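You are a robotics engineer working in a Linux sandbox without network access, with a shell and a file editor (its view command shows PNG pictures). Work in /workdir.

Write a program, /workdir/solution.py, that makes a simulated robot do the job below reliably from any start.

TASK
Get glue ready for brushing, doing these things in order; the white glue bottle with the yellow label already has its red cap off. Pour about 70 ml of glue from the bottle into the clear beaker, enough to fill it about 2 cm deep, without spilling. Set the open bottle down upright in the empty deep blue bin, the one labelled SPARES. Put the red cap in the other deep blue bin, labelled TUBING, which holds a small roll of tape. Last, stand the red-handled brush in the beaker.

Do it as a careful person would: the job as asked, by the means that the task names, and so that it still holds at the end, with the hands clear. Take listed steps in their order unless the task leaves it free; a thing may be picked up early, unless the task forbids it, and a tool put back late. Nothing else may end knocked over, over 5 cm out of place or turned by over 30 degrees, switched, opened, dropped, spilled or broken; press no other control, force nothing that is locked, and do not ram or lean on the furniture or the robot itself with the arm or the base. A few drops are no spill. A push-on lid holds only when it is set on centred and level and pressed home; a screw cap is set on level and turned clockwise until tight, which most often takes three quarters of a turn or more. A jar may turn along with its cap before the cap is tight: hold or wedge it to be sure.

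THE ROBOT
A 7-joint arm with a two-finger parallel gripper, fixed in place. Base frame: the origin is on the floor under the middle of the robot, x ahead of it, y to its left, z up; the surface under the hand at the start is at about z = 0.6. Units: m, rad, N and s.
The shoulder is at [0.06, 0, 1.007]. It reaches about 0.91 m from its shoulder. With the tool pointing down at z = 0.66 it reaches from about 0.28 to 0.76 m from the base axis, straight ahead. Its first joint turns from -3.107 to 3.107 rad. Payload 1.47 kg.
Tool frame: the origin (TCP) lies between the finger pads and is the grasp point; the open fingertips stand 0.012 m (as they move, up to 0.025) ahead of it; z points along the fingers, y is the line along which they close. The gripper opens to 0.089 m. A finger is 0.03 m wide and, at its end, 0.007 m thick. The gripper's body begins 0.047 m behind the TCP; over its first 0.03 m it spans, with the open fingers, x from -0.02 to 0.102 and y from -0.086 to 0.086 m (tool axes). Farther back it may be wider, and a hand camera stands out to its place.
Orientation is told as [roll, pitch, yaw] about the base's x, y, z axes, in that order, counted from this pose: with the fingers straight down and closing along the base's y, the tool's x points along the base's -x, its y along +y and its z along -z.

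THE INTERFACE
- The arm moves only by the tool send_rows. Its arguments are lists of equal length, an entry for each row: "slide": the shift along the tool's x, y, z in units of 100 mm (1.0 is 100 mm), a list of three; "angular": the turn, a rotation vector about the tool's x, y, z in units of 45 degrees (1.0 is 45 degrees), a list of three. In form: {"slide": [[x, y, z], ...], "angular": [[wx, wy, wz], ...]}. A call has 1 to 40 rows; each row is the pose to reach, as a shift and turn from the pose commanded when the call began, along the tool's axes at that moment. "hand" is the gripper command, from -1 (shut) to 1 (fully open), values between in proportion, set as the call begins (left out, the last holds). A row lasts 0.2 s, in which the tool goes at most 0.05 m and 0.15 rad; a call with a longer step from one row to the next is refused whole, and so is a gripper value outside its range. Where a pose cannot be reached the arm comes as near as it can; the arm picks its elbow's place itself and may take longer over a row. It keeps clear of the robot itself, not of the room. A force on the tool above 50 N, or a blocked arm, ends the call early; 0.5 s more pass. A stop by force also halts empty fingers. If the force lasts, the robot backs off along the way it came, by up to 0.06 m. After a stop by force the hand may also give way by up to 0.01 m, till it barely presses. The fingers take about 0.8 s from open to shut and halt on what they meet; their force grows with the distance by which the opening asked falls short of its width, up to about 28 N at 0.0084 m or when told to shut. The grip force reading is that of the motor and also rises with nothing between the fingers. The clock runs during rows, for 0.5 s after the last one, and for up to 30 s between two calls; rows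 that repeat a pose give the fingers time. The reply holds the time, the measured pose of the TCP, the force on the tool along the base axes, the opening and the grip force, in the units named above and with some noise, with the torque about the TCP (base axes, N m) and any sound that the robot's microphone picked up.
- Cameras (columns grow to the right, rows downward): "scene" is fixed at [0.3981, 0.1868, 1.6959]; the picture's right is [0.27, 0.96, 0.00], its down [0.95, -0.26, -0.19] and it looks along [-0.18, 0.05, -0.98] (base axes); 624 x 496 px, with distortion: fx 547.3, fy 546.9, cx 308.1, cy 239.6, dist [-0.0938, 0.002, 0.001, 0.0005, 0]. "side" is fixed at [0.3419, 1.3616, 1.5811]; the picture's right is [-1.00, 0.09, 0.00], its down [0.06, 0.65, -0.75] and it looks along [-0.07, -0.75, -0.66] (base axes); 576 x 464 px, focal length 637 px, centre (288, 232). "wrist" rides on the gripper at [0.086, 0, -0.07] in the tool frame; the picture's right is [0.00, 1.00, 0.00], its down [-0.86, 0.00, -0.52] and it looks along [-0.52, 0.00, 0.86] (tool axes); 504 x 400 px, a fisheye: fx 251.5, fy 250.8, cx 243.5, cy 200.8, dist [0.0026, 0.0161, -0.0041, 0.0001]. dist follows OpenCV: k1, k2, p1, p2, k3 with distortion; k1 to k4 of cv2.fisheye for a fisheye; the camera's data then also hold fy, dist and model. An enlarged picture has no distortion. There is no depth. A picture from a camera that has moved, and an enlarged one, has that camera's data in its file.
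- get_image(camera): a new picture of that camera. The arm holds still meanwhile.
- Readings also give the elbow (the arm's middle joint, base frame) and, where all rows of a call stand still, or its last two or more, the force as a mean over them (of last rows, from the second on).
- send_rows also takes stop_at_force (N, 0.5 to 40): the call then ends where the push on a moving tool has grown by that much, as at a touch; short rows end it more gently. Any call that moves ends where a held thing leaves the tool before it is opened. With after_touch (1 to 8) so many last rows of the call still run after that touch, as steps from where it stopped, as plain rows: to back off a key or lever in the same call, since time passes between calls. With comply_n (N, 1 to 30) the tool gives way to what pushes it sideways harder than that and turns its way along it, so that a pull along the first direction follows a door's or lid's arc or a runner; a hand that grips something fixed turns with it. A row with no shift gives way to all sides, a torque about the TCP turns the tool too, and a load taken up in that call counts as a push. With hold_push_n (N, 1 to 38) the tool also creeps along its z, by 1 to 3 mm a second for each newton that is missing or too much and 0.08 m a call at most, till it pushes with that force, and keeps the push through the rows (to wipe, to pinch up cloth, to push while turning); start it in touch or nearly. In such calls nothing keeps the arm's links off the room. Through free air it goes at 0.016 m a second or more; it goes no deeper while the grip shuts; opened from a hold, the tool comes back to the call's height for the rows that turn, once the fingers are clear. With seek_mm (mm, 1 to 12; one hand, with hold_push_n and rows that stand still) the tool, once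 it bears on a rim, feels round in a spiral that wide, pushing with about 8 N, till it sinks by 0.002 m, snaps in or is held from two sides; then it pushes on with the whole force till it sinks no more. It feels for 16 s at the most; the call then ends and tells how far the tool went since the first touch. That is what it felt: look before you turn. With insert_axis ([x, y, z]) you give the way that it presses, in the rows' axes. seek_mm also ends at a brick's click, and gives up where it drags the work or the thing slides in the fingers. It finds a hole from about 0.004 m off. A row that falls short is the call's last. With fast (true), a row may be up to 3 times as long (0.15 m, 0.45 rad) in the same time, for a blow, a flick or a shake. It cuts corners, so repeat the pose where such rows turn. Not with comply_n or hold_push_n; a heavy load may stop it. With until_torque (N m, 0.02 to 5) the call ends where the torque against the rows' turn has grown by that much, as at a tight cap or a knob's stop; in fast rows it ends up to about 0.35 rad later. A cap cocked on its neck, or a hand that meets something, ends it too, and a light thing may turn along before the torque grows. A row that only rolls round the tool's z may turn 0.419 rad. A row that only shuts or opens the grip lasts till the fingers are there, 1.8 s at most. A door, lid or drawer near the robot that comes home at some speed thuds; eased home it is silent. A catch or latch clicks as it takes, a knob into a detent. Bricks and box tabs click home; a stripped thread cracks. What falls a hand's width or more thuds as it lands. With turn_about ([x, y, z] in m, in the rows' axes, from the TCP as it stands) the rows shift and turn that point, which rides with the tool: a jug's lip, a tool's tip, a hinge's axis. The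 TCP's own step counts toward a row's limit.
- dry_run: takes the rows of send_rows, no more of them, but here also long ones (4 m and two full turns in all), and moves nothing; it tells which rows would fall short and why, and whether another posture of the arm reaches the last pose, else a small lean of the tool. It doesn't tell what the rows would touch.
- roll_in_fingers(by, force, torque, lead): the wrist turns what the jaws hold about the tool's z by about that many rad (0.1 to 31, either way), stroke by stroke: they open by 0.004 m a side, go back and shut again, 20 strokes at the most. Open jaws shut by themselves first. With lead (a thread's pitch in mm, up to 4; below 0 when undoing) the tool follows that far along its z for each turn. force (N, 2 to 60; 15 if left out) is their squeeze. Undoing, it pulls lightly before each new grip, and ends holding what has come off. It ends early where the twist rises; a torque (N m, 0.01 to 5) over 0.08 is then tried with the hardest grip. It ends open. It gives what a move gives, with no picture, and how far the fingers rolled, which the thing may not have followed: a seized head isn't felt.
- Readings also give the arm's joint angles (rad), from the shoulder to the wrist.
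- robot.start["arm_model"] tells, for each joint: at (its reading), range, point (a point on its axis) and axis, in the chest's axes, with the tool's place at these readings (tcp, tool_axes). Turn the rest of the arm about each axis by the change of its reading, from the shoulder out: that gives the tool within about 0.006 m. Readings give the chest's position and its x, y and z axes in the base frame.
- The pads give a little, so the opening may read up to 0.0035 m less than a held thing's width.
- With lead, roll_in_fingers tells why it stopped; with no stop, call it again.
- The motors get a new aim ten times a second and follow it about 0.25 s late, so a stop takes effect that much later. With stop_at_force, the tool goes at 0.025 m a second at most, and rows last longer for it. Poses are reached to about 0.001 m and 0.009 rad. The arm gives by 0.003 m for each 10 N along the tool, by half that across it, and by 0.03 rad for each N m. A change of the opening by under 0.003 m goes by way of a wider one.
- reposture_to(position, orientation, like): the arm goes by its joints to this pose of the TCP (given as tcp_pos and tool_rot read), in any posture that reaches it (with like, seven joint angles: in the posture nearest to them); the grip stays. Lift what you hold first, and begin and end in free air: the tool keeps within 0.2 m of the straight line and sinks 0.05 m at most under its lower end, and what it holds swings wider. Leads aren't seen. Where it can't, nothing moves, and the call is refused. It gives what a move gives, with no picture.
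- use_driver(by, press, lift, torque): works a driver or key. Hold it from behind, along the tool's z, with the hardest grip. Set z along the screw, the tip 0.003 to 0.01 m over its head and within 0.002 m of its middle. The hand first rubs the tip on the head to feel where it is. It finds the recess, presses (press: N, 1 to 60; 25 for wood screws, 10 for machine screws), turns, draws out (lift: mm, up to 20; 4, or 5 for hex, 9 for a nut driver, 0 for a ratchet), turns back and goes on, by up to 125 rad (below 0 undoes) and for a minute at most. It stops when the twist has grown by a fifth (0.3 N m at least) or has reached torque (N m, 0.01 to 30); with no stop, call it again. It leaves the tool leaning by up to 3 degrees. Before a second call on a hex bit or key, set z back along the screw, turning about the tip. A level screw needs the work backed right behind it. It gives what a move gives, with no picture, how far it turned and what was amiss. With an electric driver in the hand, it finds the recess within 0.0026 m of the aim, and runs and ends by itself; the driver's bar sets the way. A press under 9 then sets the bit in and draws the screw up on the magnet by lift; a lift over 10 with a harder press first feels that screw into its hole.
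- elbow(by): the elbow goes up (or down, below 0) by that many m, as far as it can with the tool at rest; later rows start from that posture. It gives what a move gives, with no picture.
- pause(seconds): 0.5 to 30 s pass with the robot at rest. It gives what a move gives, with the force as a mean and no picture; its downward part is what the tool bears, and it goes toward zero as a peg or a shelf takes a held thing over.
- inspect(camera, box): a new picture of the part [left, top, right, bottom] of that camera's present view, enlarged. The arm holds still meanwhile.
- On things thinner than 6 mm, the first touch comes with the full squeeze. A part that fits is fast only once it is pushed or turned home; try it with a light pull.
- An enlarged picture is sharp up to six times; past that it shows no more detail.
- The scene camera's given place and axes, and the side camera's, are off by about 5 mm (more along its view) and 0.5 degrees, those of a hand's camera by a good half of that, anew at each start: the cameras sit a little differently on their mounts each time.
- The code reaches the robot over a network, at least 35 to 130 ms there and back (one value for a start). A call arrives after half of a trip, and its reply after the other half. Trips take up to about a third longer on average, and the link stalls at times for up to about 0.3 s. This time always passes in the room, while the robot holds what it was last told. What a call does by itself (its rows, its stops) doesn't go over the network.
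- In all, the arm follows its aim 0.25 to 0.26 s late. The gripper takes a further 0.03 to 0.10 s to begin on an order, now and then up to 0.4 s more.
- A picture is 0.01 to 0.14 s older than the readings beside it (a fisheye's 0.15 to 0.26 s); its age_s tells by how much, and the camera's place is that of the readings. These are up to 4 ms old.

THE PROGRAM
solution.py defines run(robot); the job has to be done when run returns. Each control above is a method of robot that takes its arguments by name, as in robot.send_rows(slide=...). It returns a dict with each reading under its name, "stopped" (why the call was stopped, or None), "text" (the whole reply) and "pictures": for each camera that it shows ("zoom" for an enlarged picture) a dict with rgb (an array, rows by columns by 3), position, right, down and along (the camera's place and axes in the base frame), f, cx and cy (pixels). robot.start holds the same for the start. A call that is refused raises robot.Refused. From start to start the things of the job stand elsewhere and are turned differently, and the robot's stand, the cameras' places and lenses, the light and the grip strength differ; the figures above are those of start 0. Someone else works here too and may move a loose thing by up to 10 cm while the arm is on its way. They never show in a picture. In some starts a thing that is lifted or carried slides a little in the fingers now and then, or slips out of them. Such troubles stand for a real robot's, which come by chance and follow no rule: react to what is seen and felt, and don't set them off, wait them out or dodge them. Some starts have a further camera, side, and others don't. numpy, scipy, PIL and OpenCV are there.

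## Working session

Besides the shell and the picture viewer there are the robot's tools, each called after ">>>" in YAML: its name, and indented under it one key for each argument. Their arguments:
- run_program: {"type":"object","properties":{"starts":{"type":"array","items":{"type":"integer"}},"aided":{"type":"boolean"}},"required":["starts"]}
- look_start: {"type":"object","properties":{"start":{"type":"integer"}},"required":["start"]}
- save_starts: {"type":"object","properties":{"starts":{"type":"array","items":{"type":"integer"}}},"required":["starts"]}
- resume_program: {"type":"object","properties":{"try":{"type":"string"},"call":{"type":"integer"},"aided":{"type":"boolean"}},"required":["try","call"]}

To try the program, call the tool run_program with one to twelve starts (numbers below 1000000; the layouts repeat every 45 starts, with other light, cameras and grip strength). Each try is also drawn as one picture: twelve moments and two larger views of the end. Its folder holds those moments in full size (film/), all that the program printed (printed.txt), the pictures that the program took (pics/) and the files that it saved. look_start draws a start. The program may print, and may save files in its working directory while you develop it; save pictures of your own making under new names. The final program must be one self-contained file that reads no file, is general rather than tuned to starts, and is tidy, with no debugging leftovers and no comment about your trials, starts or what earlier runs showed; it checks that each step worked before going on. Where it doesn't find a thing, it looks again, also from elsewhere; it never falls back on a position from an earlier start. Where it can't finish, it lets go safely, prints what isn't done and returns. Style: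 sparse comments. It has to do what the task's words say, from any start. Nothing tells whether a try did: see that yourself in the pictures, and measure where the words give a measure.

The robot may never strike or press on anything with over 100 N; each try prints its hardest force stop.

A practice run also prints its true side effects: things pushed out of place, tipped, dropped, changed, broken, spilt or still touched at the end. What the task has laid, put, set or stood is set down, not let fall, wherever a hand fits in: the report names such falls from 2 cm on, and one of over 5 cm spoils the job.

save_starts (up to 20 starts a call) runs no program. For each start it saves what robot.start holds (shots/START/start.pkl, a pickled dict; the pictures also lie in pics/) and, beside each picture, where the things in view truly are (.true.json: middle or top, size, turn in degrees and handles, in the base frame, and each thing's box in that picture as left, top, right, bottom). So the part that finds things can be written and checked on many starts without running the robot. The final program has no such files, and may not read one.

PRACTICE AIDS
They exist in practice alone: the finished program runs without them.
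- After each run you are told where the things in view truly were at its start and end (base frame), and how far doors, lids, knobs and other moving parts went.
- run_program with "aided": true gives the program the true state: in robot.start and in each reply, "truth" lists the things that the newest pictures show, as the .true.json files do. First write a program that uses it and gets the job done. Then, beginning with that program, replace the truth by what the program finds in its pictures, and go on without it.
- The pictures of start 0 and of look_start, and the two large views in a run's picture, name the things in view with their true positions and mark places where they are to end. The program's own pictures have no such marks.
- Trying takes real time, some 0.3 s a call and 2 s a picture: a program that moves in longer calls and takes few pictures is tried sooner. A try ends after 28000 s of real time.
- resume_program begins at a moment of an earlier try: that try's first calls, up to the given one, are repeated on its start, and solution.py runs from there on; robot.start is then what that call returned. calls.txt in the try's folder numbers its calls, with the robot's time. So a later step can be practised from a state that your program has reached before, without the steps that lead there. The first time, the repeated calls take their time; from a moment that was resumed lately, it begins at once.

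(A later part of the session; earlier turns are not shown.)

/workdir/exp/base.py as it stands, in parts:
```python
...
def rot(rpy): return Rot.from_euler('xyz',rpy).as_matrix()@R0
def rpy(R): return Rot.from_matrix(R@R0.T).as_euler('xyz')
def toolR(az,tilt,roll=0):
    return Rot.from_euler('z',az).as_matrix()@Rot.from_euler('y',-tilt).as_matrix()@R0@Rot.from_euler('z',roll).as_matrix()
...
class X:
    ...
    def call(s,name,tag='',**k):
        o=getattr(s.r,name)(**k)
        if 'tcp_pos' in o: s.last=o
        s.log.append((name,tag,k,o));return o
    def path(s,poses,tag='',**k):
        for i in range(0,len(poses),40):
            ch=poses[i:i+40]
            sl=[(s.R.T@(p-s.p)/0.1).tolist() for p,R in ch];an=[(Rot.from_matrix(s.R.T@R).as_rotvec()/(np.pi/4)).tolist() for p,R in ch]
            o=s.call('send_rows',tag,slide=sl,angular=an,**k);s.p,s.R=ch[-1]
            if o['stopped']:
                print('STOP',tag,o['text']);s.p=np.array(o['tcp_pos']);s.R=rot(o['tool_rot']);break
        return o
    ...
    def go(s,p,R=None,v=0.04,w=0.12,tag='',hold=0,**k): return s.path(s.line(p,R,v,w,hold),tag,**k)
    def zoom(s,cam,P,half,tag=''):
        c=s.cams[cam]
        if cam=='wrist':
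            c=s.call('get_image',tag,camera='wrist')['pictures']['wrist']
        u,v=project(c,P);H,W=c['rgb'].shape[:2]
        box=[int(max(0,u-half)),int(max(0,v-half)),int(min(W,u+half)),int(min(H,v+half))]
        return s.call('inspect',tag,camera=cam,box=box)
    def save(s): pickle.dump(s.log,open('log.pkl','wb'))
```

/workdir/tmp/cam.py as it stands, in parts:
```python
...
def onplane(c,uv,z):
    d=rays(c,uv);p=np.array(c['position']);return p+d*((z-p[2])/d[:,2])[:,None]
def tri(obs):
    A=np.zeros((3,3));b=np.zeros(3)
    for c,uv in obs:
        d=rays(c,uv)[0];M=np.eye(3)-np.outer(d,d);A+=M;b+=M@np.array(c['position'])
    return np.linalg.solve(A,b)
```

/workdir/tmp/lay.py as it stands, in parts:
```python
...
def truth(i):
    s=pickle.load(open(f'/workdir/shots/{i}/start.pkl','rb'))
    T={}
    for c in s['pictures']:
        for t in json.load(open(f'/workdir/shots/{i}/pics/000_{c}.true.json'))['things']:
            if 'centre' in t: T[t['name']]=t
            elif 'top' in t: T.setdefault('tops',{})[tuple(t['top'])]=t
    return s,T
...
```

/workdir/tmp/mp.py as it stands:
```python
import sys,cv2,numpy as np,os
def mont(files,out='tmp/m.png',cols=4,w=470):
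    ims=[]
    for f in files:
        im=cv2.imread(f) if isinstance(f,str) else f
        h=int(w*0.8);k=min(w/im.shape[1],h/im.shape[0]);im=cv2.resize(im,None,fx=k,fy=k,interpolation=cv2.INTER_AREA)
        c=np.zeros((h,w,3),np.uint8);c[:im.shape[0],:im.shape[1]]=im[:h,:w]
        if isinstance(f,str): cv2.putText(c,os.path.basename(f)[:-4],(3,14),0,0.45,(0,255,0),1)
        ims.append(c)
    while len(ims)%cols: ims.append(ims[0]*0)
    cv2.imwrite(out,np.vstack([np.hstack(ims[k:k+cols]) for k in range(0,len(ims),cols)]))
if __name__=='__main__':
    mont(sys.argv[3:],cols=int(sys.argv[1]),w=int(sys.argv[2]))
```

View /workdir/tmp/m1.png

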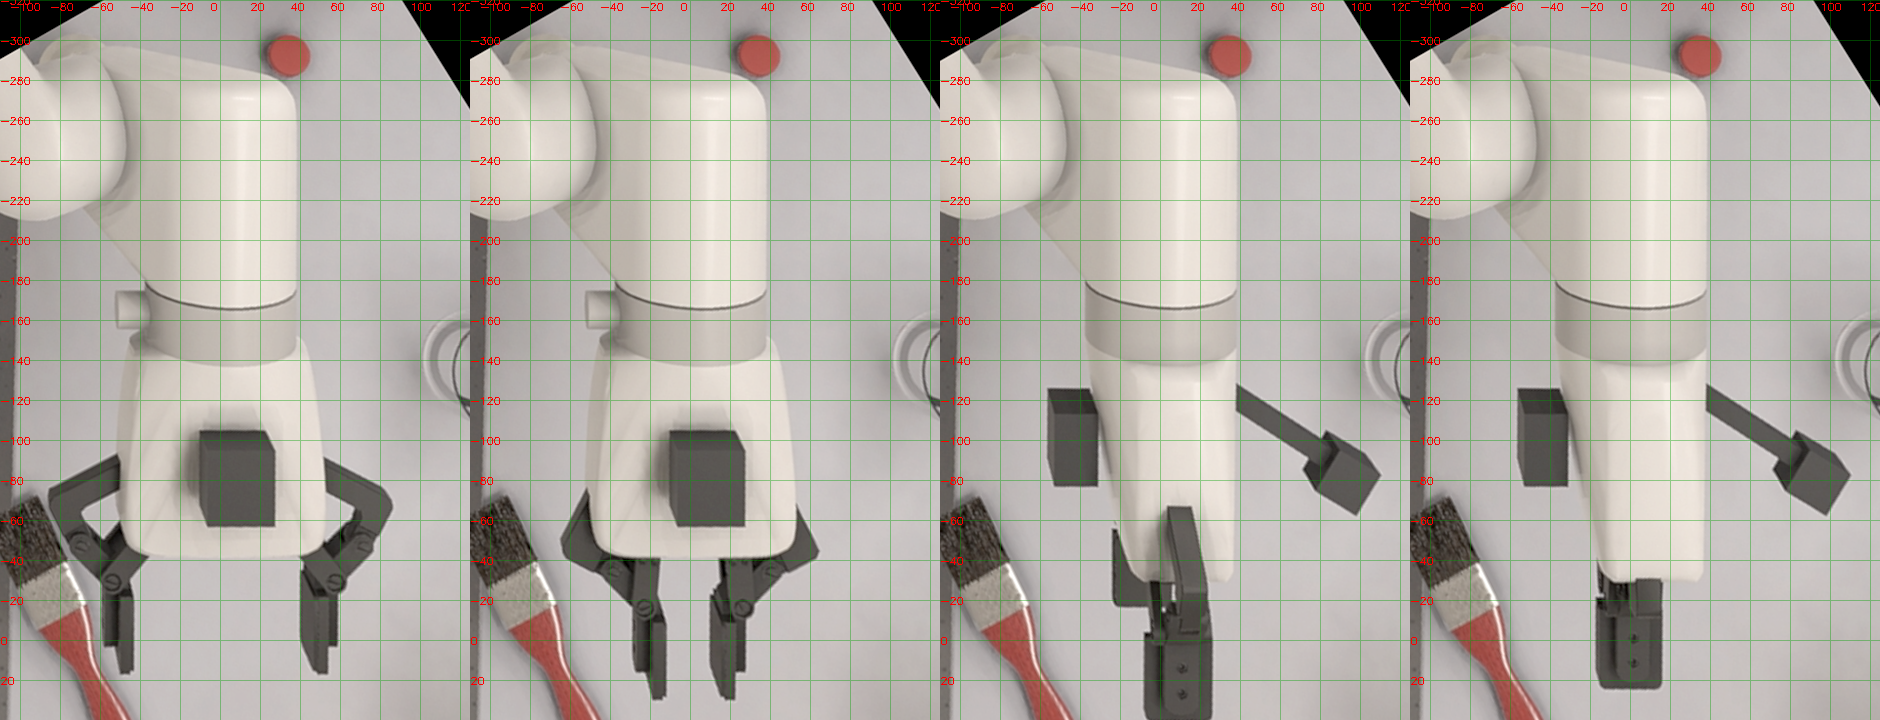

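View /workdir/tmp/m.png

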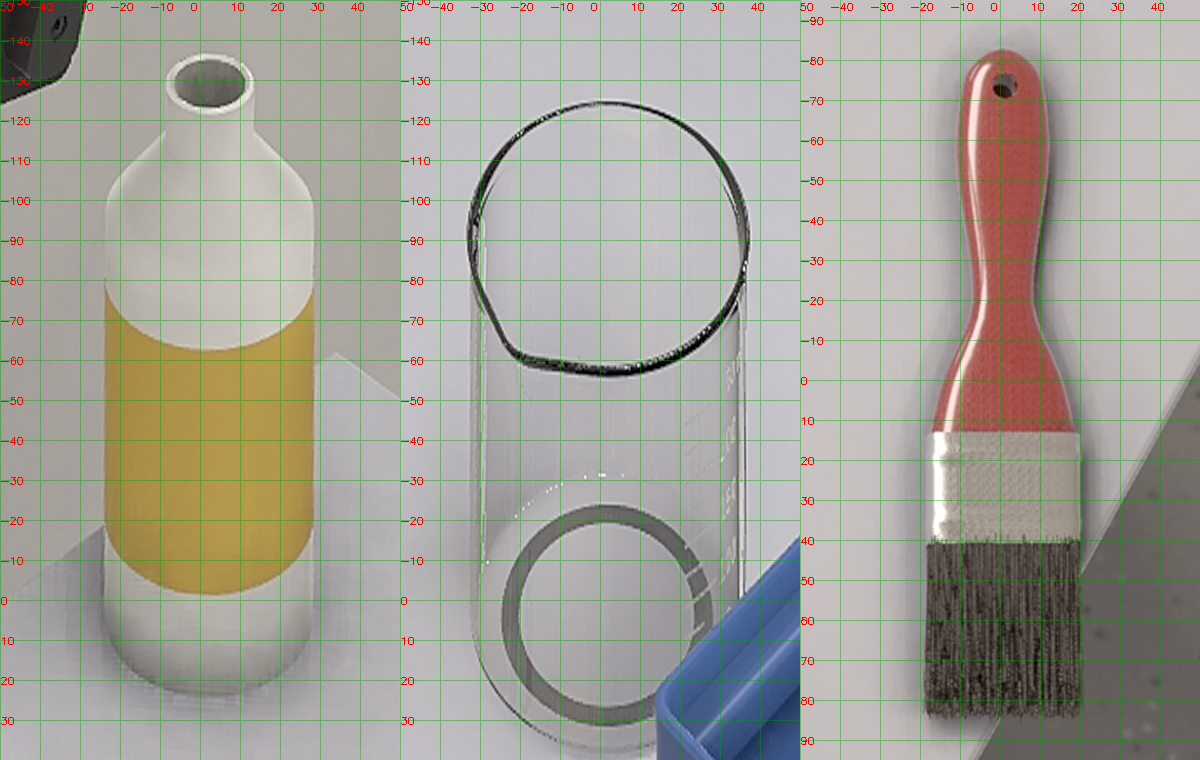

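```bash
cd /workdir; cat > exp/kin.py <<'E'
class Arm:
    def __init__(s,start):
        m=start['arm_model'];C=np.array(start['chest axes']).T;o=np.array(start['chest position'])
        s.at=np.array(m['at']);s.lo,s.hi=np.array(m['range']).T
        s.pt=np.array(m['point'])@C.T+o;ax=np.array(m['axis'])@C.T;s.ax=ax/np.linalg.norm(ax,axis=1,keepdims=True)
        s.tcp=C@np.array(m['tcp'])+o;s.R=Rot.from_matrix(C@np.array(m['tool_axes']).T).as_matrix()
        s.K=np.array([[[0,-a[2],a[1]],[a[2],0,-a[0]],[-a[1],a[0],0]] for a in s.ax]);s.K2=s.K@s.K
    def fk(s,q):
        q=np.atleast_2d(q);n=len(q);R=np.tile(np.eye(3),(n,1,1));t=np.zeros((n,3));P=np.zeros((n,7,3));A=np.zeros((n,7,3))
        d=q-s.at;si=np.sin(d);co=1-np.cos(d)
        for j in range(7):
            P[:,j]=R@s.pt[j]+t;A[:,j]=R@s.ax[j]
            R=R@(np.eye(3)+si[:,j,None,None]*s.K[j]+co[:,j,None,None]*s.K2[j]);t=P[:,j]-R@s.pt[j]
        return R@s.tcp+t,R@s.R,P,A
    def ik(s,p,R,q,it=30,rest=None,k=0.0,W=None):
        q=np.atleast_2d(q).copy()
        for i in range(it):
            p0,R0_,P,A=s.fk(q)
            e=np.concatenate([p-p0,0.3*Rot.from_matrix(R@R0_.transpose(0,2,1)).as_rotvec()],1)
            J=np.concatenate([np.cross(A,p0[:,None]-P),0.3*A],2).transpose(0,2,1)
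            Jt=J.transpose(0,2,1) if W is None else J.transpose(0,2,1)*W[:,None]
            Ji=Jt@np.linalg.inv(J@Jt+1e-5*np.eye(6))
            d=(Ji@e[...,None])[...,0]
            if k and i<it-3:
                z=k*(rest-q);d+=z-(Ji@(J@z[...,None]))[...,0]
            d*=np.minimum(1,0.4/np.maximum(abs(d).max(1,keepdims=True),1e-9))
            q=np.clip(q+d,s.lo,s.hi)
        return q,np.linalg.norm(e,axis=1)
E
cat exp/base.py exp/kin.py > tmp/lib0.py; python3 - <<'E'
import sys;sys.path.insert(0,'/workdir/tmp')
from lib0 import *
np.set_printoptions(precision=3,suppress=True,linewidth=200)
st=pickle.load(open('/workdir/shots/0/start.pkl','rb'));a=Arm(st)
p,R,P,A=a.fk(np.zeros(7));print(p,R,P,A)
L=pickle.load(open('/workdir/runs/004_start0/log.pkl','rb'))
q=np.array(st['joint angles'])[None];pp=np.array(st['tcp_pos']);RR=rot(st['tool_rot'])
for n,t,k,o in L:
    if n=='send_rows' and len(k['slide'])>0 and np.abs(np.array(k['slide'])).max()+np.abs(np.array(k['angular'])).max()>0.01:
        p,R,_,_=a.fk(o['joint angles'])
        print('fkerr',(p[0]-o['tcp_pos'])*1000,Rot.from_matrix(R[0]@rot(o['tool_rot']).T).as_rotvec())
        for sl,an in zip(k['slide'],k['angular']):
            q,e=a.ik(pp+RR@np.array(sl)*0.1,RR@Rot.from_rotvec(np.array(an)*np.pi/4).as_matrix(),q,5)
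        print(' sim',q[0],e,'\n obs',np.array(o['joint angles']))
        q=np.array(o['joint angles'])[None];pp=np.array(o['tcp_pos']);RR=rot(o['tool_rot'])
E
```

```text
[[-0.041  0.     1.889]] [[[-1. -0. -0.]
  [ 0. -1. -0.]
  [-0. -0.  1.]]] [[[ 0.06   0.     1.007]
  [ 0.06   0.     1.007]
  [ 0.06   0.     1.3  ]
  [ 0.112 -0.     1.3  ]
  [ 0.035  0.     1.643]
  [ 0.035  0.     1.643]
  [-0.041  0.     1.74 ]]] [[[ 0.  0.  1.]
  [-0.  1.  0.]
  [-0.  0.  1.]
  [ 0.  1.  0.]
  [-0. -0.  1.]
  [ 0.  1. -0.]
  [-0. -0.  1.]]]
fkerr [ 0.375 -0.195 -0.006] [ 0.001 -0.001 -0.002]
 sim [ 1.059  0.282 -0.364  2.24   0.166  0.644 -2.567] [0.] 
 obs [ 1.04   0.278 -0.347  2.246  0.161  0.642 -2.566]
fkerr [-0.792 -0.266 -0.671] [-0.002  0.001  0.001]
 sim [-0.568  1.012  1.413  2.153 -1.151  1.156 -3.054] [0.066] 
 obs [-0.559  1.674  1.721  2.121 -1.576  1.756 -3.061]
fkerr [ 0.305 -0.299  0.796] [ 0.    -0.001 -0.001]
 sim [-0.925  2.059  1.227  2.305 -3.054  0.773 -1.802] [0.16] 
 obs [-0.955  2.049  1.297  2.351 -3.054  0.763 -2.241]
fkerr [ 0.29  -0.29   0.025] [ 0.001  0.001 -0.001]
 sim [-0.96   2.059  1.294  2.35  -3.052  0.763 -0.689] [0.004] 
 obs [-0.963  2.066  1.293  2.351 -3.058  0.764 -0.682]
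fkerr [-0.469 -0.223 -0.515] [-0.002  0.002 -0.   ]
 sim [-0.878  0.912  1.712  2.352 -1.214  1.095 -2.464] [0.] 
 obs [-0.908  0.785  1.696  2.365 -1.119  0.981 -2.515]
```

```bash
cd /workdir; python3 - <<'E'
import cv2,numpy as np
a=cv2.resize(cv2.imread('shots/3/pics/000_scene.png'),None,fx=1.5,fy=1.5,interpolation=cv2.INTER_CUBIC)
b=cv2.resize(cv2.imread('shots/5/pics/000_side.png'),None,fx=1.5,fy=1.5,interpolation=cv2.INTER_CUBIC)
import sys;sys.path.insert(0,'tmp')
from lay import *;from cam import *
def frame(i):
    s,T=truth(i);a=np.radians(T['glue bottle cap']['yaw']+180);R=np.array([[np.cos(a),np.sin(a),0],[-np.sin(a),np.cos(a),0],[0,0,1]])
    return s,lambda p:np.round(R@(np.array(p).ravel()-[0.06,0,0]),3)
k=np.array([576/624,464/496])
s,f=frame(3);sc,sd=s['pictures']['scene'],s['pictures']['side']
print('table',f(onplane(sc,[516,860-496],0.6)),f(onplane(sc,[230,891-496],0.6)),f(onplane(sc,[220,629-496],0.6)), f(onplane(sd,np.array([180,728-496])*k,0.6)))
print('bench',f(tri([(sc,[453,707-496]),(sd,np.array([426,850-496])*k)])))
print('wall',f(onplane(sc,[400,953-496+5],0.0)),f(onplane(sc,[620,945-496],0.0)),f(onplane(sd,np.array([135,950-496])*k,0)),f(onplane(sd,np.array([115,560-496])*k,0)))
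s,f=frame(2);sc,sd=s['pictures']['scene'],s['pictures']['side']
print('table',f(onplane(sc,[1372-1248,427],0.6)),f(onplane(sc,[1463-1248,180],0.6)))
print('bench',f(tri([(sc,[1521-1248,408]),(sd,np.array([1318-1248,272])*k)])))
s,f=frame(7);sc,sd=s['pictures']['scene'],s['pictures']['side']
print('table',f(onplane(sc,[991-624,1472-992],0.6)),f(onplane(sc,[815-624,1277-992],0.6)))
print('bench',f(tri([(sc,[1068-624,1345-992]),(sd,np.array([786-624,1299-992])*k)])))
print('rack',f(tri([(sc,[1203-624,1164-992]),(sd,np.array([1017-624,1417-992])*k)])))
print('wall',f(onplane(sc,[820-624,1480-992],0.0)),f(onplane(sc,[640-624,1262-992],0.0)))
s,f=frame(6);sc,sd=s['pictures']['scene'],s['pictures']['side']
print('table',f(onplane(sc,[191,1462-992],0.6)),f(onplane(sc,[173,1197-992],0.6)))
print('bench',f(tri([(sc,[324,1409-992]),(sd,np.array([157,1329-992])*k)])))
print('rack',f(tri([(sc,[548,1355-992]),(sd,np.array([433,1437-992])*k)])))
print('wall',f(onplane(sc,[148,1480-992],0.0)),f(onplane(sc,[136,1010-992],0.0)))
print('stand',f(tri([(sc,[149,1043-992]),(sd,np.array([368,1072-992])*k)])),f(tri([(sc,[333,1040-992]),(sd,np.array([502,1140-992])*k)])))
for i in (0,5,10,11,12):
    s,f=frame(i);t=truth(i)[1]['maroon dust sheet'];print(i,[f(c) for c in t['corners']],t['top_z'],f(truth(i)[1]['glue bottle cap']['centre']))
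E
```

```text
table [ 0.892 -0.164  0.6  ] [ 0.298 -0.162  0.6  ] [0.301 0.463 0.6  ] [ 0.296 -0.153  0.6  ]
bench [0.778 0.137 0.744]
wall [ 0.719 -0.364  0.   ] [ 1.431 -0.423  0.   ] [ 0.423 -0.374  0.   ] [-1.716 -0.374  0.   ]
table [ 0.837 -0.203  0.6  ] [ 0.249 -0.202  0.6  ]
bench [0.732 0.093 0.741]
table [ 0.766 -0.189  0.6  ] [ 0.172 -0.187  0.6  ]
bench [0.663 0.109 0.752]
rack [0.581 0.505 0.928]
wall [ 0.538 -0.637  0.   ] [-0.401 -0.629  0.   ]
table [ 0.891 -0.147  0.6  ] [ 0.294 -0.152  0.6  ]
bench [0.778 0.152 0.752]
rack [0.698 0.546 0.919]
wall [ 1.065 -0.409  0.   ] [-0.512 -0.376  0.   ]
stand [-0.022 -0.16   0.742] [0.011 0.239 0.752]
0 [array([-0.136,  0.512,  0.518]), array([0.535, 0.515, 0.632]), array([0.532, 0.576, 0.657]), array([-0.127,  0.558,  0.88 ])] 0.918 [0.257 0.031 0.608]
5 [array([-0.035,  0.561,  0.518]), array([0.634, 0.565, 0.632]), array([0.631, 0.626, 0.657]), array([-0.026,  0.607,  0.88 ])] 0.918 [0.358 0.028 0.608]
10 [array([-0.086,  0.562,  0.518]), array([0.585, 0.565, 0.632]), array([0.582, 0.626, 0.657]), array([-0.076,  0.608,  0.88 ])] 0.918 [0.308 0.036 0.608]
11 [array([-0.085,  0.512,  0.518]), array([0.584, 0.515, 0.632]), array([0.582, 0.576, 0.657]), array([-0.076,  0.558,  0.88 ])] 0.918 [ 0.308 -0.039  0.608]
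12 [array([-0.153,  0.52 ,  0.518]), array([0.517, 0.522, 0.632]), array([0.514, 0.583, 0.657]), array([-0.143,  0.565,  0.88 ])] 0.918 [0.24  0.044 0.608]
```

```bash
cd /workdir; cat exp/base.py exp/kin.py > solution.py; cat >> solution.py <<'E'
np.set_printoptions(precision=3,suppress=True,linewidth=200)
def tr(o): return {t['name']:t for t in o['truth']}
def run(robot):
    x=X(robot);a=Arm(robot.start);T=x.truth
    def rp(p,R,tag=''):
        p=np.array(p,float);az=np.arctan2(p[1],p[0]-0.06)
        q,e=a.ik(p,R,np.array(x.last['joint angles']),60,np.array([az,0.5,0,1.9,0,0.8,0]),np.array([.3,0,.3,0,.1,0,0]).mean())
        t=x.last['time']
        o=x.call('reposture_to',tag,position=p.tolist(),orientation=rpy(R).tolist(),like=q[0].tolist())
        x.p,x.R=p,R
        print('rp',q[0],e,np.array(o['joint angles'])-q[0],o['time']-t,np.array(o['tcp_pos'])-p)
        return o
    try:
        B=np.array(T['glue bottle']['centre']);K=np.array(T['lab beaker']['centre'])
        az=np.radians(-45);th=np.radians(45);h=0.07
        R=toolR(az,th,np.pi);g=np.array([B[0],B[1],0.6+h])
        print(R)
        o=rp(g-0.12*R[:,2]+[0,0,0.1],R);print(o['text'])
        o=rp(g-0.12*R[:,2]+[0,0,0.05],R)
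        o=rp(g-0.12*R[:,2],R)
        o=x.call('get_image',camera='wrist');B=np.array(tr(o)['glue bottle']['centre']);g=np.array([B[0],B[1],0.6+h]);print(B)
        x.go(g-0.1*R[:,2]);x.go(g,v=0.015,hold=2)
        x.call('get_image',camera='wrist')
        o=x.go(g,hand=-1,hold=7);print(o['text'])
        x.call('get_image',camera='wrist')
        x.go(g+[0,0,0.13],v=0.02)
        for i in range(2): print('w',x.call('pause',seconds=30)['mean force'])
        o=x.call('get_image',camera='wrist');print(tr(o).get('glue bottle'),x.p)
        o=x.call('get_image',camera='side');K=np.array(tr(o)['lab beaker']['centre'])
        d=np.array([np.cos(az),np.sin(az),0]);ax=np.cross([0,0,1],d)
        def pose(t):
            Q=Rot.from_rotvec(ax*t).as_matrix()
            lip=Q@(np.array([0,0,0.132-h])+0.011*d)
            pts=np.array([Q@(np.array([0,0,z-h])+r*d) for z,r in [(0,.026),(.02,.026),(.04,.026),(.06,.026),(.08,.026),(.1,.026),(.132,.011)]])-lip
            near=pts@d>-0.055
            zl=0.695+0.015-pts[near,2].min() if t>0.9 else 0
            zl=max(zl,0.695+0.015+0.132*max(0,1-t/1.5) if t<0.9 else 0,0.735)
            return np.array([K[0],K[1],zl])-0.003*d-lip,Q@R
        x.go(*pose(0),v=0.025)
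        for deg in range(10,41,10): x.go(*pose(np.radians(deg)),v=0.01,w=0.04)
        w0=x.call('pause',seconds=20)['mean force'][2];print('w0',w0)
        for deg in range(44,125,4):
            o=x.go(*pose(np.radians(deg)),v=0.004,w=0.02)
            x.call('get_image','p%d'%deg,camera='wrist')
            ws=[x.call('pause',seconds=5)['mean force'][2] for i in range(3)]
            o=x.call('get_image','p%d'%deg,camera='wrist')
            x.zoom('side',K+[0,0,0.04],55,'p%d'%deg)
            print(deg,np.array(ws)-w0,np.array(x.last['joint angles']),tr(o).get('glue bottle'),tr(o).get('lab beaker'),x.p)
            if np.mean(ws[1:])-w0>0.7: break
        for dg in range(deg-10,-1,-10): x.go(*pose(np.radians(dg)),v=0.02,w=0.08)
        x.go(*pose(0))
        for i in range(2): print('w',x.call('pause',seconds=30)['mean force'])
        x.go(g+[0,0,0.13],R)
        x.call('get_image',camera='wrist')
        o=x.go(g-[0,0,0.005],v=0.01,stop_at_force=4);print(o['text'])
        x.go(x.p,hand=1,hold=5);x.go(g-0.12*R[:,2])
        x.zoom('side',K,45);x.zoom('scene',K,45);x.zoom('side',B,45)
    finally: x.save()
E
```

```text
(no output)
```

>>> run_program:
  starts: [24]
  aided: true

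```text
start 24: the program ran to its end; ended at 463 s after 146 calls; force stops 0; side effects: glue bottle tipped; spilled 95 ml or g; glue bottle was dropped, not set down; something was spilt; picture: runs/005_start24/film.png
truly, at the start (base frame, m): glue bottle middle [0.41, 0.194, 0.666], turned 147.0 degrees; lab beaker middle [0.42, 0.464, 0.647], turned 171.0 degrees; shelf bin top [0.191, 0.597, 0.604], turned -135.0 degrees; glue bottle cap middle [0.271, 0.224, 0.608], turned -135.0 degrees; shelf bin top [0.071, 0.477, 0.604], turned -135.0 degrees; glue brush middle [0.513, 0.336, 0.606], turned 61.0 degrees
truly, at the end (base frame, m): glue bottle middle [0.551, 0.048, 0.026], turned -97.0 degrees; lab beaker middle [0.415, 0.491, 0.647], turned 165.0 degrees; shelf bin top [0.191, 0.597, 0.604], turned -135.0 degrees; glue bottle cap middle [0.271, 0.224, 0.608], turned -135.0 degrees; shelf bin top [0.071, 0.477, 0.604], turned -135.0 degrees; glue brush middle [0.513, 0.336, 0.606], turned 61.0 degrees; tubing bin middle [0.071, 0.477, 0.662], turned -135.0 degrees; spares bin middle [0.191, 0.597, 0.662], turned -135.0 degrees; insulating tape middle [0.028, 0.519, 0.613], turned -135.0 degrees
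me': 'lab beaker', 'centre': [0.415, 0.491, 0.647], 'size': [0.075, 0.071, 0.095], 'yaw': 165.0, 'tilt': 0, 'foot_top_z': [0.6, 0.695]} [0.374 0.51  0.744]
92 [0.33 0.45 0.55] [ 0.173  1.557  1.255  0.977  2.621 -1.155 -1.538] {'name': 'glue bottle', 'centre': [0.369, 0.446, 0.753], 'size': [0.052, 0.052, 0.132], 'yaw': -137.0, 'tilt': 89, 'foot_top_z': [0.72, 0.786]} {'name': 'lab beaker', 'centre': [0.415, 0.491, 0.647], 'size': [0.075, 0.071, 0.095], 'yaw': 165.0, 'tilt': 0, 'foot_top_z': [0.6, 0.695]} [0.374 0.51  0.748]
96 [0.67 0.54 0.62] [ 0.171  1.602  1.292  0.925  2.644 -1.196 -1.583] {'name': 'glue bottle', 'centre': [0.37, 0.445, 0.758], 'size': [0.052, 0.052, 0.132], 'yaw': -124.0, 'tilt': 93, 'foot_top_z': [0.722, 0.794]} {'name': 'lab beaker', 'centre': [0.415, 0.491, 0.647], 'size': [0.075, 0.071, 0.095], 'yaw': 165.0, 'tilt': 0, 'foot_top_z': [0.6, 0.695]} [0.375 0.509 0.752]
100 [0.84 0.87 0.97] [ 0.168  1.646  1.328  0.876  2.669 -1.23  -1.627] {'name': 'glue bottle', 'centre': [0.371, 0.444, 0.763], 'size': [0.052, 0.052, 0.132], 'yaw': -111.0, 'tilt': 97, 'foot_top_z': [0.723, 0.803]} {'name': 'lab beaker', 'centre': [0.415, 0.491, 0.647], 'size': [0.075, 0.071, 0.095], 'yaw': 165.0, 'tilt': 0, 'foot_top_z': [0.6, 0.695]} [0.376 0.508 0.757]
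w [0.02, 0.01, -0.72]
w [0.02, 0.02, -0.7]
STOP  time: 458.5
tcp_pos: [0.4109, 0.1268, 0.6732]
tool_rot: [-0.007, 0.784, 2.36]
force: [-0.2, -0.2, -0.3]
wrist_torque: [-0.01, 0.05, -0.02]
finger_gap: 0.0512
gripper_force: 24.5
joint angles: [0.908, 0.941, 0.077, 2.22, 1.7, -0.841, 0.044]
elbow: [0.2204, 0.2144, 1.1361]
joints allow a turn about the tool's z of: [4.189, -2.967]
chest position: [0.0001, -0.0, 1.0072]
chest axes: [[1.0, 0.0, 0.0], [0.0, 1.0, 0.0], [0.0, 0.0, 1.0]]
stopped in row 14: the force on the tool changed by as much as was asked; the commanded pose now lies on the row's line, as far along as the tool got
time: 458.5
tcp_pos: [0.4109, 0.1268, 0.6732]
tool_rot: [-0.007, 0.784, 2.36]
force: [-0.2, -0.2, -0.3]
wrist_torque: [-0.01, 0.05, -0.02]
finger_gap: 0.0512
gripper_force: 24.5
joint angles: [0.908, 0.941, 0.077, 2.22, 1.7, -0.841, 0.044]
elbow: [0.2204, 0.2144, 1.1361]
joints allow a turn about the tool's z of: [4.189, -2.967]
chest position: [0.0001, -0.0, 1.0072]
chest axes: [[1.0, 0.0, 0.0], [0.0, 1.0, 0.0], [0.0, 0.0, 1.0]]
stopped in row 14: the force on the tool changed by as much as was asked; the commanded pose now lies on the row's line, as far along as the tool got
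```

```bash
cd /workdir; grep -v "^time\|^chest\|^elbow\|^joints\|^wrist\|^force" runs/005_start24/printed.txt | sed "s/'name': //g; s/'size': \[[^]]*\], //g; s/'foot_top_z'/z/g" | cut -c1-260 | head -48
```

```text
[[ 0.5   -0.707  0.5  ]
 [-0.5   -0.707 -0.5  ]
 [ 0.707  0.    -0.707]]
rp [ 2.886 -0.856 -1.59   2.317 -1.329  1.821 -3.054] [0.149] [-2.212  1.558  2.251 -0.34   3.383 -3.221  2.686] 4.5 [0. 0. 0.]
tcp_pos: [0.3501, 0.2541, 0.8549]
tool_rot: [-0.007, 0.787, 2.349]
finger_gap: 0.0887
gripper_force: 0.0
joint angles: [0.674, 0.702, 0.661, 1.977, 2.054, -1.4, -0.368]
rp [ 0.896  0.749  0.393  1.957  2.108 -1.236 -0.356] [0.] [-0.009  0.007  0.012 -0.006 -0.007 -0.012  0.007] 1.0999999999999996 [0. 0. 0.]
rp [ 0.922  0.876  0.368  1.929  2.045 -1.192 -0.264] [0.] [-0.004  0.005  0.004 -0.007 -0.001 -0.009  0.002] 0.9000000000000004 [ 0.001 -0.     0.   ]
[0.41  0.194 0.666]
tcp_pos: [0.4103, 0.1949, 0.6697]
tool_rot: [-0.002, 0.789, 2.356]
mean force: [-0.03, -0.15, -0.05]
finger_gap: 0.052
gripper_force: 27.0
joint angles: [0.859, 1.045, 0.225, 1.943, 1.833, -1.014, -0.147]
w [-0.03, 0.02, -1.67]
w [0.02, 0.02, -1.66]
{'glue bottle', 'centre': [0.41, 0.194, 0.796], 'yaw': 148.0, 'tilt': 0, z: [0.73, 0.862]} [0.41  0.194 0.8  ]
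w0 -1.66
44 [-0.05  0.01 -0.04] [ 0.606  1.183  0.787  1.11   2.318 -1.141 -0.974] {'glue bottle', 'centre': [0.378, 0.437, 0.737], 'yaw': 156.0, 'tilt': 42, z: [0.666, 0.808]} {'lab beaker', 'centre': [0.415, 0.491, 0.647], 'yaw': 165.0, 'tilt': 0, z: [0.6, 0.695]} [0
48 [-0.03  0.02 -0.1 ] [ 0.56   1.189  0.822  1.131  2.344 -1.11  -1.005] {'glue bottle', 'centre': [0.375, 0.439, 0.735], 'yaw': 158.0, 'tilt': 45, z: [0.666, 0.804]} {'lab beaker', 'centre': [0.415, 0.491, 0.647], 'yaw': 165.0, 'tilt': 0, z: [0.6, 0.695]} [0
52 [-0.01 -0.02  0.14] [ 0.517  1.203  0.864  1.124  2.375 -1.107 -1.054] {'glue bottle', 'centre': [0.374, 0.441, 0.738], 'yaw': 159.0, 'tilt': 49, z: [0.67, 0.805]} {'lab beaker', 'centre': [0.415, 0.491, 0.647], 'yaw': 165.0, 'tilt': 0, z: [0.6, 0.695]} [0.
56 [ 0.05 -0.08  0.03] [ 0.461  1.211  0.904  1.145  2.403 -1.079 -1.094] {'glue bottle', 'centre': [0.373, 0.442, 0.739], 'yaw': 161.0, 'tilt': 53, z: [0.673, 0.804]} {'lab beaker', 'centre': [0.415, 0.491, 0.647], 'yaw': 165.0, 'tilt': 0, z: [0.6, 0.695]} [0
60 [ 0.11 -0.08  0.  ] [ 0.41   1.23   0.946  1.155  2.431 -1.061 -1.14 ] {'glue bottle', 'centre': [0.37, 0.444, 0.739], 'yaw': 164.0, 'tilt': 58, z: [0.677, 0.802]} {'lab beaker', 'centre': [0.415, 0.491, 0.647], 'yaw': 165.0, 'tilt': 0, z: [0.6, 0.695]} [0.
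64 [ 0.08 -0.02  0.  ] [ 0.374  1.276  0.979  1.14   2.45  -1.047 -1.19 ] {'glue bottle', 'centre': [0.37, 0.445, 0.731], 'yaw': 166.0, 'tilt': 61, z: [0.671, 0.791]} {'lab beaker', 'centre': [0.415, 0.491, 0.647], 'yaw': 165.0, 'tilt': 0, z: [0.6, 0.695]} [0.
68 [-0.03  0.05 -0.03] [ 0.337  1.311  1.019  1.124  2.477 -1.052 -1.241] {'glue bottle', 'centre': [0.369, 0.446, 0.733], 'yaw': 169.0, 'tilt': 65, z: [0.676, 0.79]} {'lab beaker', 'centre': [0.415, 0.491, 0.647], 'yaw': 165.0, 'tilt': 0, z: [0.6, 0.695]} [0.
72 [-0.04 -0.02 -0.03] [ 0.295  1.347  1.061  1.112  2.503 -1.056 -1.293] {'glue bottle', 'centre': [0.368, 0.446, 0.735], 'yaw': 174.0, 'tilt': 69, z: [0.681, 0.788]} {'lab beaker', 'centre': [0.415, 0.491, 0.647], 'yaw': 165.0, 'tilt': 0, z: [0.6, 0.695]} [0
76 [-0.03 -0.07  0.11] [ 0.258  1.384  1.1    1.101  2.524 -1.059 -1.344] {'glue bottle', 'centre': [0.368, 0.447, 0.736], 'yaw': -180.0, 'tilt': 73, z: [0.686, 0.786]} {'lab beaker', 'centre': [0.415, 0.491, 0.647], 'yaw': 165.0, 'tilt': 0, z: [0.6, 0.695]} [
80 [ 0.03 -0.1  -0.04] [ 0.232  1.428  1.138  1.075  2.546 -1.077 -1.396] {'glue bottle', 'centre': [0.368, 0.447, 0.738], 'yaw': -172.0, 'tilt': 77, z: [0.692, 0.784]} {'lab beaker', 'centre': [0.415, 0.491, 0.647], 'yaw': 165.0, 'tilt': 0, z: [0.6, 0.695]} [
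84 [ 0.    0.1  -0.03] [ 0.208  1.47   1.176  1.047  2.573 -1.098 -1.442] {'glue bottle', 'centre': [0.368, 0.447, 0.743], 'yaw': -163.0, 'tilt': 81, z: [0.701, 0.785]} {'lab beaker', 'centre': [0.415, 0.491, 0.647], 'yaw': 165.0, 'tilt': 0, z: [0.6, 0.695]} [
88 [0.07 0.13 0.25] [ 0.185  1.508  1.215  1.023  2.595 -1.121 -1.487] {'glue bottle', 'centre': [0.368, 0.447, 0.748], 'yaw': -151.0, 'tilt': 85, z: [0.71, 0.786]} {'lab beaker', 'centre': [0.415, 0.491, 0.647], 'yaw': 165.0, 'tilt': 0, z: [0.6, 0.695]} [0.37
92 [0.33 0.45 0.55] [ 0.173  1.557  1.255  0.977  2.621 -1.155 -1.538] {'glue bottle', 'centre': [0.369, 0.446, 0.753], 'yaw': -137.0, 'tilt': 89, z: [0.72, 0.786]} {'lab beaker', 'centre': [0.415, 0.491, 0.647], 'yaw': 165.0, 'tilt': 0, z: [0.6, 0.695]} [0.37
96 [0.67 0.54 0.62] [ 0.171  1.602  1.292  0.925  2.644 -1.196 -1.583] {'glue bottle', 'centre': [0.37, 0.445, 0.758], 'yaw': -124.0, 'tilt': 93, z: [0.722, 0.794]} {'lab beaker', 'centre': [0.415, 0.491, 0.647], 'yaw': 165.0, 'tilt': 0, z: [0.6, 0.695]} [0.37
100 [0.84 0.87 0.97] [ 0.168  1.646  1.328  0.876  2.669 -1.23  -1.627] {'glue bottle', 'centre': [0.371, 0.444, 0.763], 'yaw': -111.0, 'tilt': 97, z: [0.723, 0.803]} {'lab beaker', 'centre': [0.415, 0.491, 0.647], 'yaw': 165.0, 'tilt': 0, z: [0.6, 0.695]} [0.
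w [0.02, 0.01, -0.72]
w [0.02, 0.02, -0.7]
STOP  time: 458.5
tcp_pos: [0.4109, 0.1268, 0.6732]
tool_rot: [-0.007, 0.784, 2.36]
finger_gap: 0.0512
gripper_force: 24.5
joint angles: [0.908, 0.941, 0.077, 2.22, 1.7, -0.841, 0.044]
stopped in row 14: the force on the tool changed by as much as was asked; the commanded pose now lies on the row's line, as far along as the tool got
tcp_pos: [0.4109, 0.1268, 0.6732]
tool_rot: [-0.007, 0.784, 2.36]
```

View /workdir/runs/005_start24/film.png

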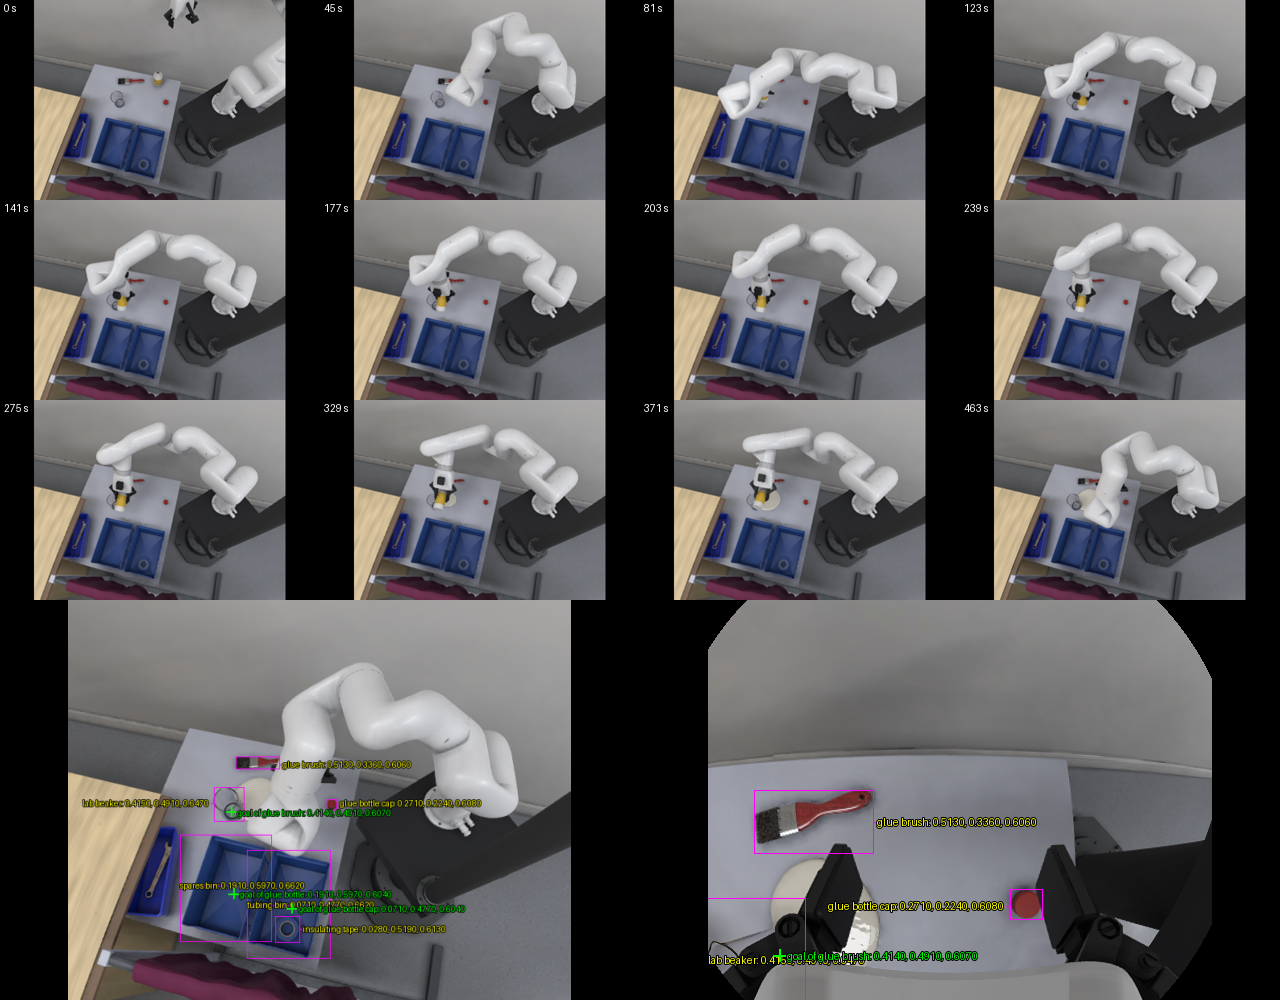

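```bash
cd /workdir; python3 - <<'E'
import pickle,numpy as np
L=pickle.load(open('runs/005_start24/log.pkl','rb'))
for i,(n,t,k,o) in enumerate(L[:24]):
    ex=[l for l in o['text'].split('\n') if not l.startswith(('time','tcp','tool_rot','force','wrist_t','finger','gripper_f','joint','elbow','chest','mean'))]
    print(i,n,len(k.get('slide',[])),o.get('time'),o.get('tcp_pos'),o.get('tool_rot'),o.get('force'),o.get('joint angles'),ex)
E
python3 tmp/mp.py 4 470 $(ls runs/005_start24/pics/*wrist.png | sed -n '2,5p;6p;20p;30p;33p') $(ls runs/005_start24/pics/*zoom.png | sed -n '1p;12,14p')
```

```text
0 reposture_to 0 4.5 [0.3501, 0.2541, 0.8549] [-0.007, 0.787, 2.349] [-0.4, 1.3, -0.1] [0.674, 0.702, 0.661, 1.977, 2.054, -1.4, -0.368] []
1 reposture_to 0 5.6 [0.3504, 0.2542, 0.8051] [-0.002, 0.789, 2.351] [0.6, -0.3, -0.6] [0.887, 0.756, 0.405, 1.951, 2.101, -1.248, -0.349] []
2 reposture_to 0 6.5 [0.3506, 0.2539, 0.7549] [0.0, 0.791, 2.351] [-0.4, -0.1, -0.7] [0.918, 0.881, 0.372, 1.922, 2.044, -1.201, -0.262] []
3 get_image 0 None None None None None ['taken']
4 send_rows 1 7.3 [0.3592, 0.2442, 0.741] [0.0, 0.789, 2.351] [0.0, -0.3, -0.5] [0.908, 0.902, 0.351, 1.937, 2.012, -1.168, -0.241] []
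5 send_rows 9 9.7 [0.4104, 0.1952, 0.6696] [-0.002, 0.789, 2.351] [0.1, 0.3, -0.4] [0.857, 1.049, 0.227, 1.936, 1.838, -1.018, -0.15] []
6 get_image 0 None None None None None ['taken']
7 send_rows 8 12.2 [0.4103, 0.1949, 0.6697] [-0.002, 0.789, 2.356] [-0.2, -0.1, 0.2] [0.859, 1.045, 0.225, 1.943, 1.833, -1.014, -0.147] []
8 get_image 0 None None None None None ['taken']
9 send_rows 7 14.2 [0.4098, 0.1942, 0.7998] [0.0, 0.787, 2.356] [0.0, 0.3, -1.6] [0.763, 0.688, 0.323, 2.072, 1.993, -1.112, -0.394] []
10 pause 0 44.8 [0.41, 0.1945, 0.7996] [-0.002, 0.789, 2.356] [0.2, 0.1, -1.3] [0.764, 0.688, 0.323, 2.07, 1.991, -1.114, -0.394] []
11 pause 0 75.3 [0.41, 0.1945, 0.7996] [-0.002, 0.789, 2.356] [-0.5, 0.9, -1.2] [0.764, 0.688, 0.323, 2.07, 1.991, -1.114, -0.394] []
12 get_image 0 None None None None None ['taken']
13 get_image 0 None None None None None ['taken']
14 send_rows 12 78.0 [0.4087, 0.4066, 0.7844] [-0.002, 0.784, 2.363] [0.1, 0.3, -1.2] [1.073, 1.477, 0.457, 0.517, 1.986, -1.641, -0.949] ['out of reach, approached as far as the arm can: row 10 (row 10: joint 6 at its end (1 is at the shoulder); short by 0.022 m and 0.0 rad)']
15 send_rows 5 79.7 [0.4003, 0.4138, 0.7727] [-0.005, 0.607, 2.361] [-0.3, 0.0, -0.8] [0.974, 1.321, 0.517, 0.799, 2.082, -1.497, -0.853] []
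16 send_rows 5 81.3 [0.3963, 0.4207, 0.7668] [-0.014, 0.439, 2.351] [1.0, -2.0, 6.0] [0.88, 1.243, 0.586, 0.92, 2.15, -1.389, -0.848] []
17 send_rows 5 82.8 [0.388, 0.4271, 0.7524] [-0.007, 0.258, 2.36] [0.2, -0.3, -2.1] [0.773, 1.201, 0.667, 1.021, 2.22, -1.272, -0.88] []
18 send_rows 5 84.4 [0.3827, 0.4324, 0.7458] [-0.005, 0.087, 2.363] [-0.8, 0.5, -1.0] [0.658, 1.182, 0.75, 1.087, 2.29, -1.18, -0.942] []
19 pause 0 104.9 [0.3832, 0.432, 0.7455] [-0.003, 0.084, 2.363] [-0.3, 0.7, -1.9] [0.654, 1.183, 0.752, 1.086, 2.292, -1.18, -0.946] []
20 send_rows 4 106.2 [0.3817, 0.434, 0.7419] [-0.007, 0.014, 2.362] [0.3, 0.1, -1.9] [0.607, 1.183, 0.787, 1.11, 2.318, -1.141, -0.974] []
21 get_image 0 None None None None None ['taken']
22 pause 0 111.8 [0.3816, 0.4342, 0.742] [-0.007, 0.014, 2.362] [1.4, -0.1, -0.9] [0.606, 1.183, 0.787, 1.11, 2.318, -1.141, -0.974] []
23 pause 0 117.4 [0.3816, 0.4342, 0.742] [-0.007, 0.014, 2.362] [-0.3, 0.2, -1.3] [0.606, 1.183, 0.787, 1.11, 2.318, -1.141, -0.974] []
```

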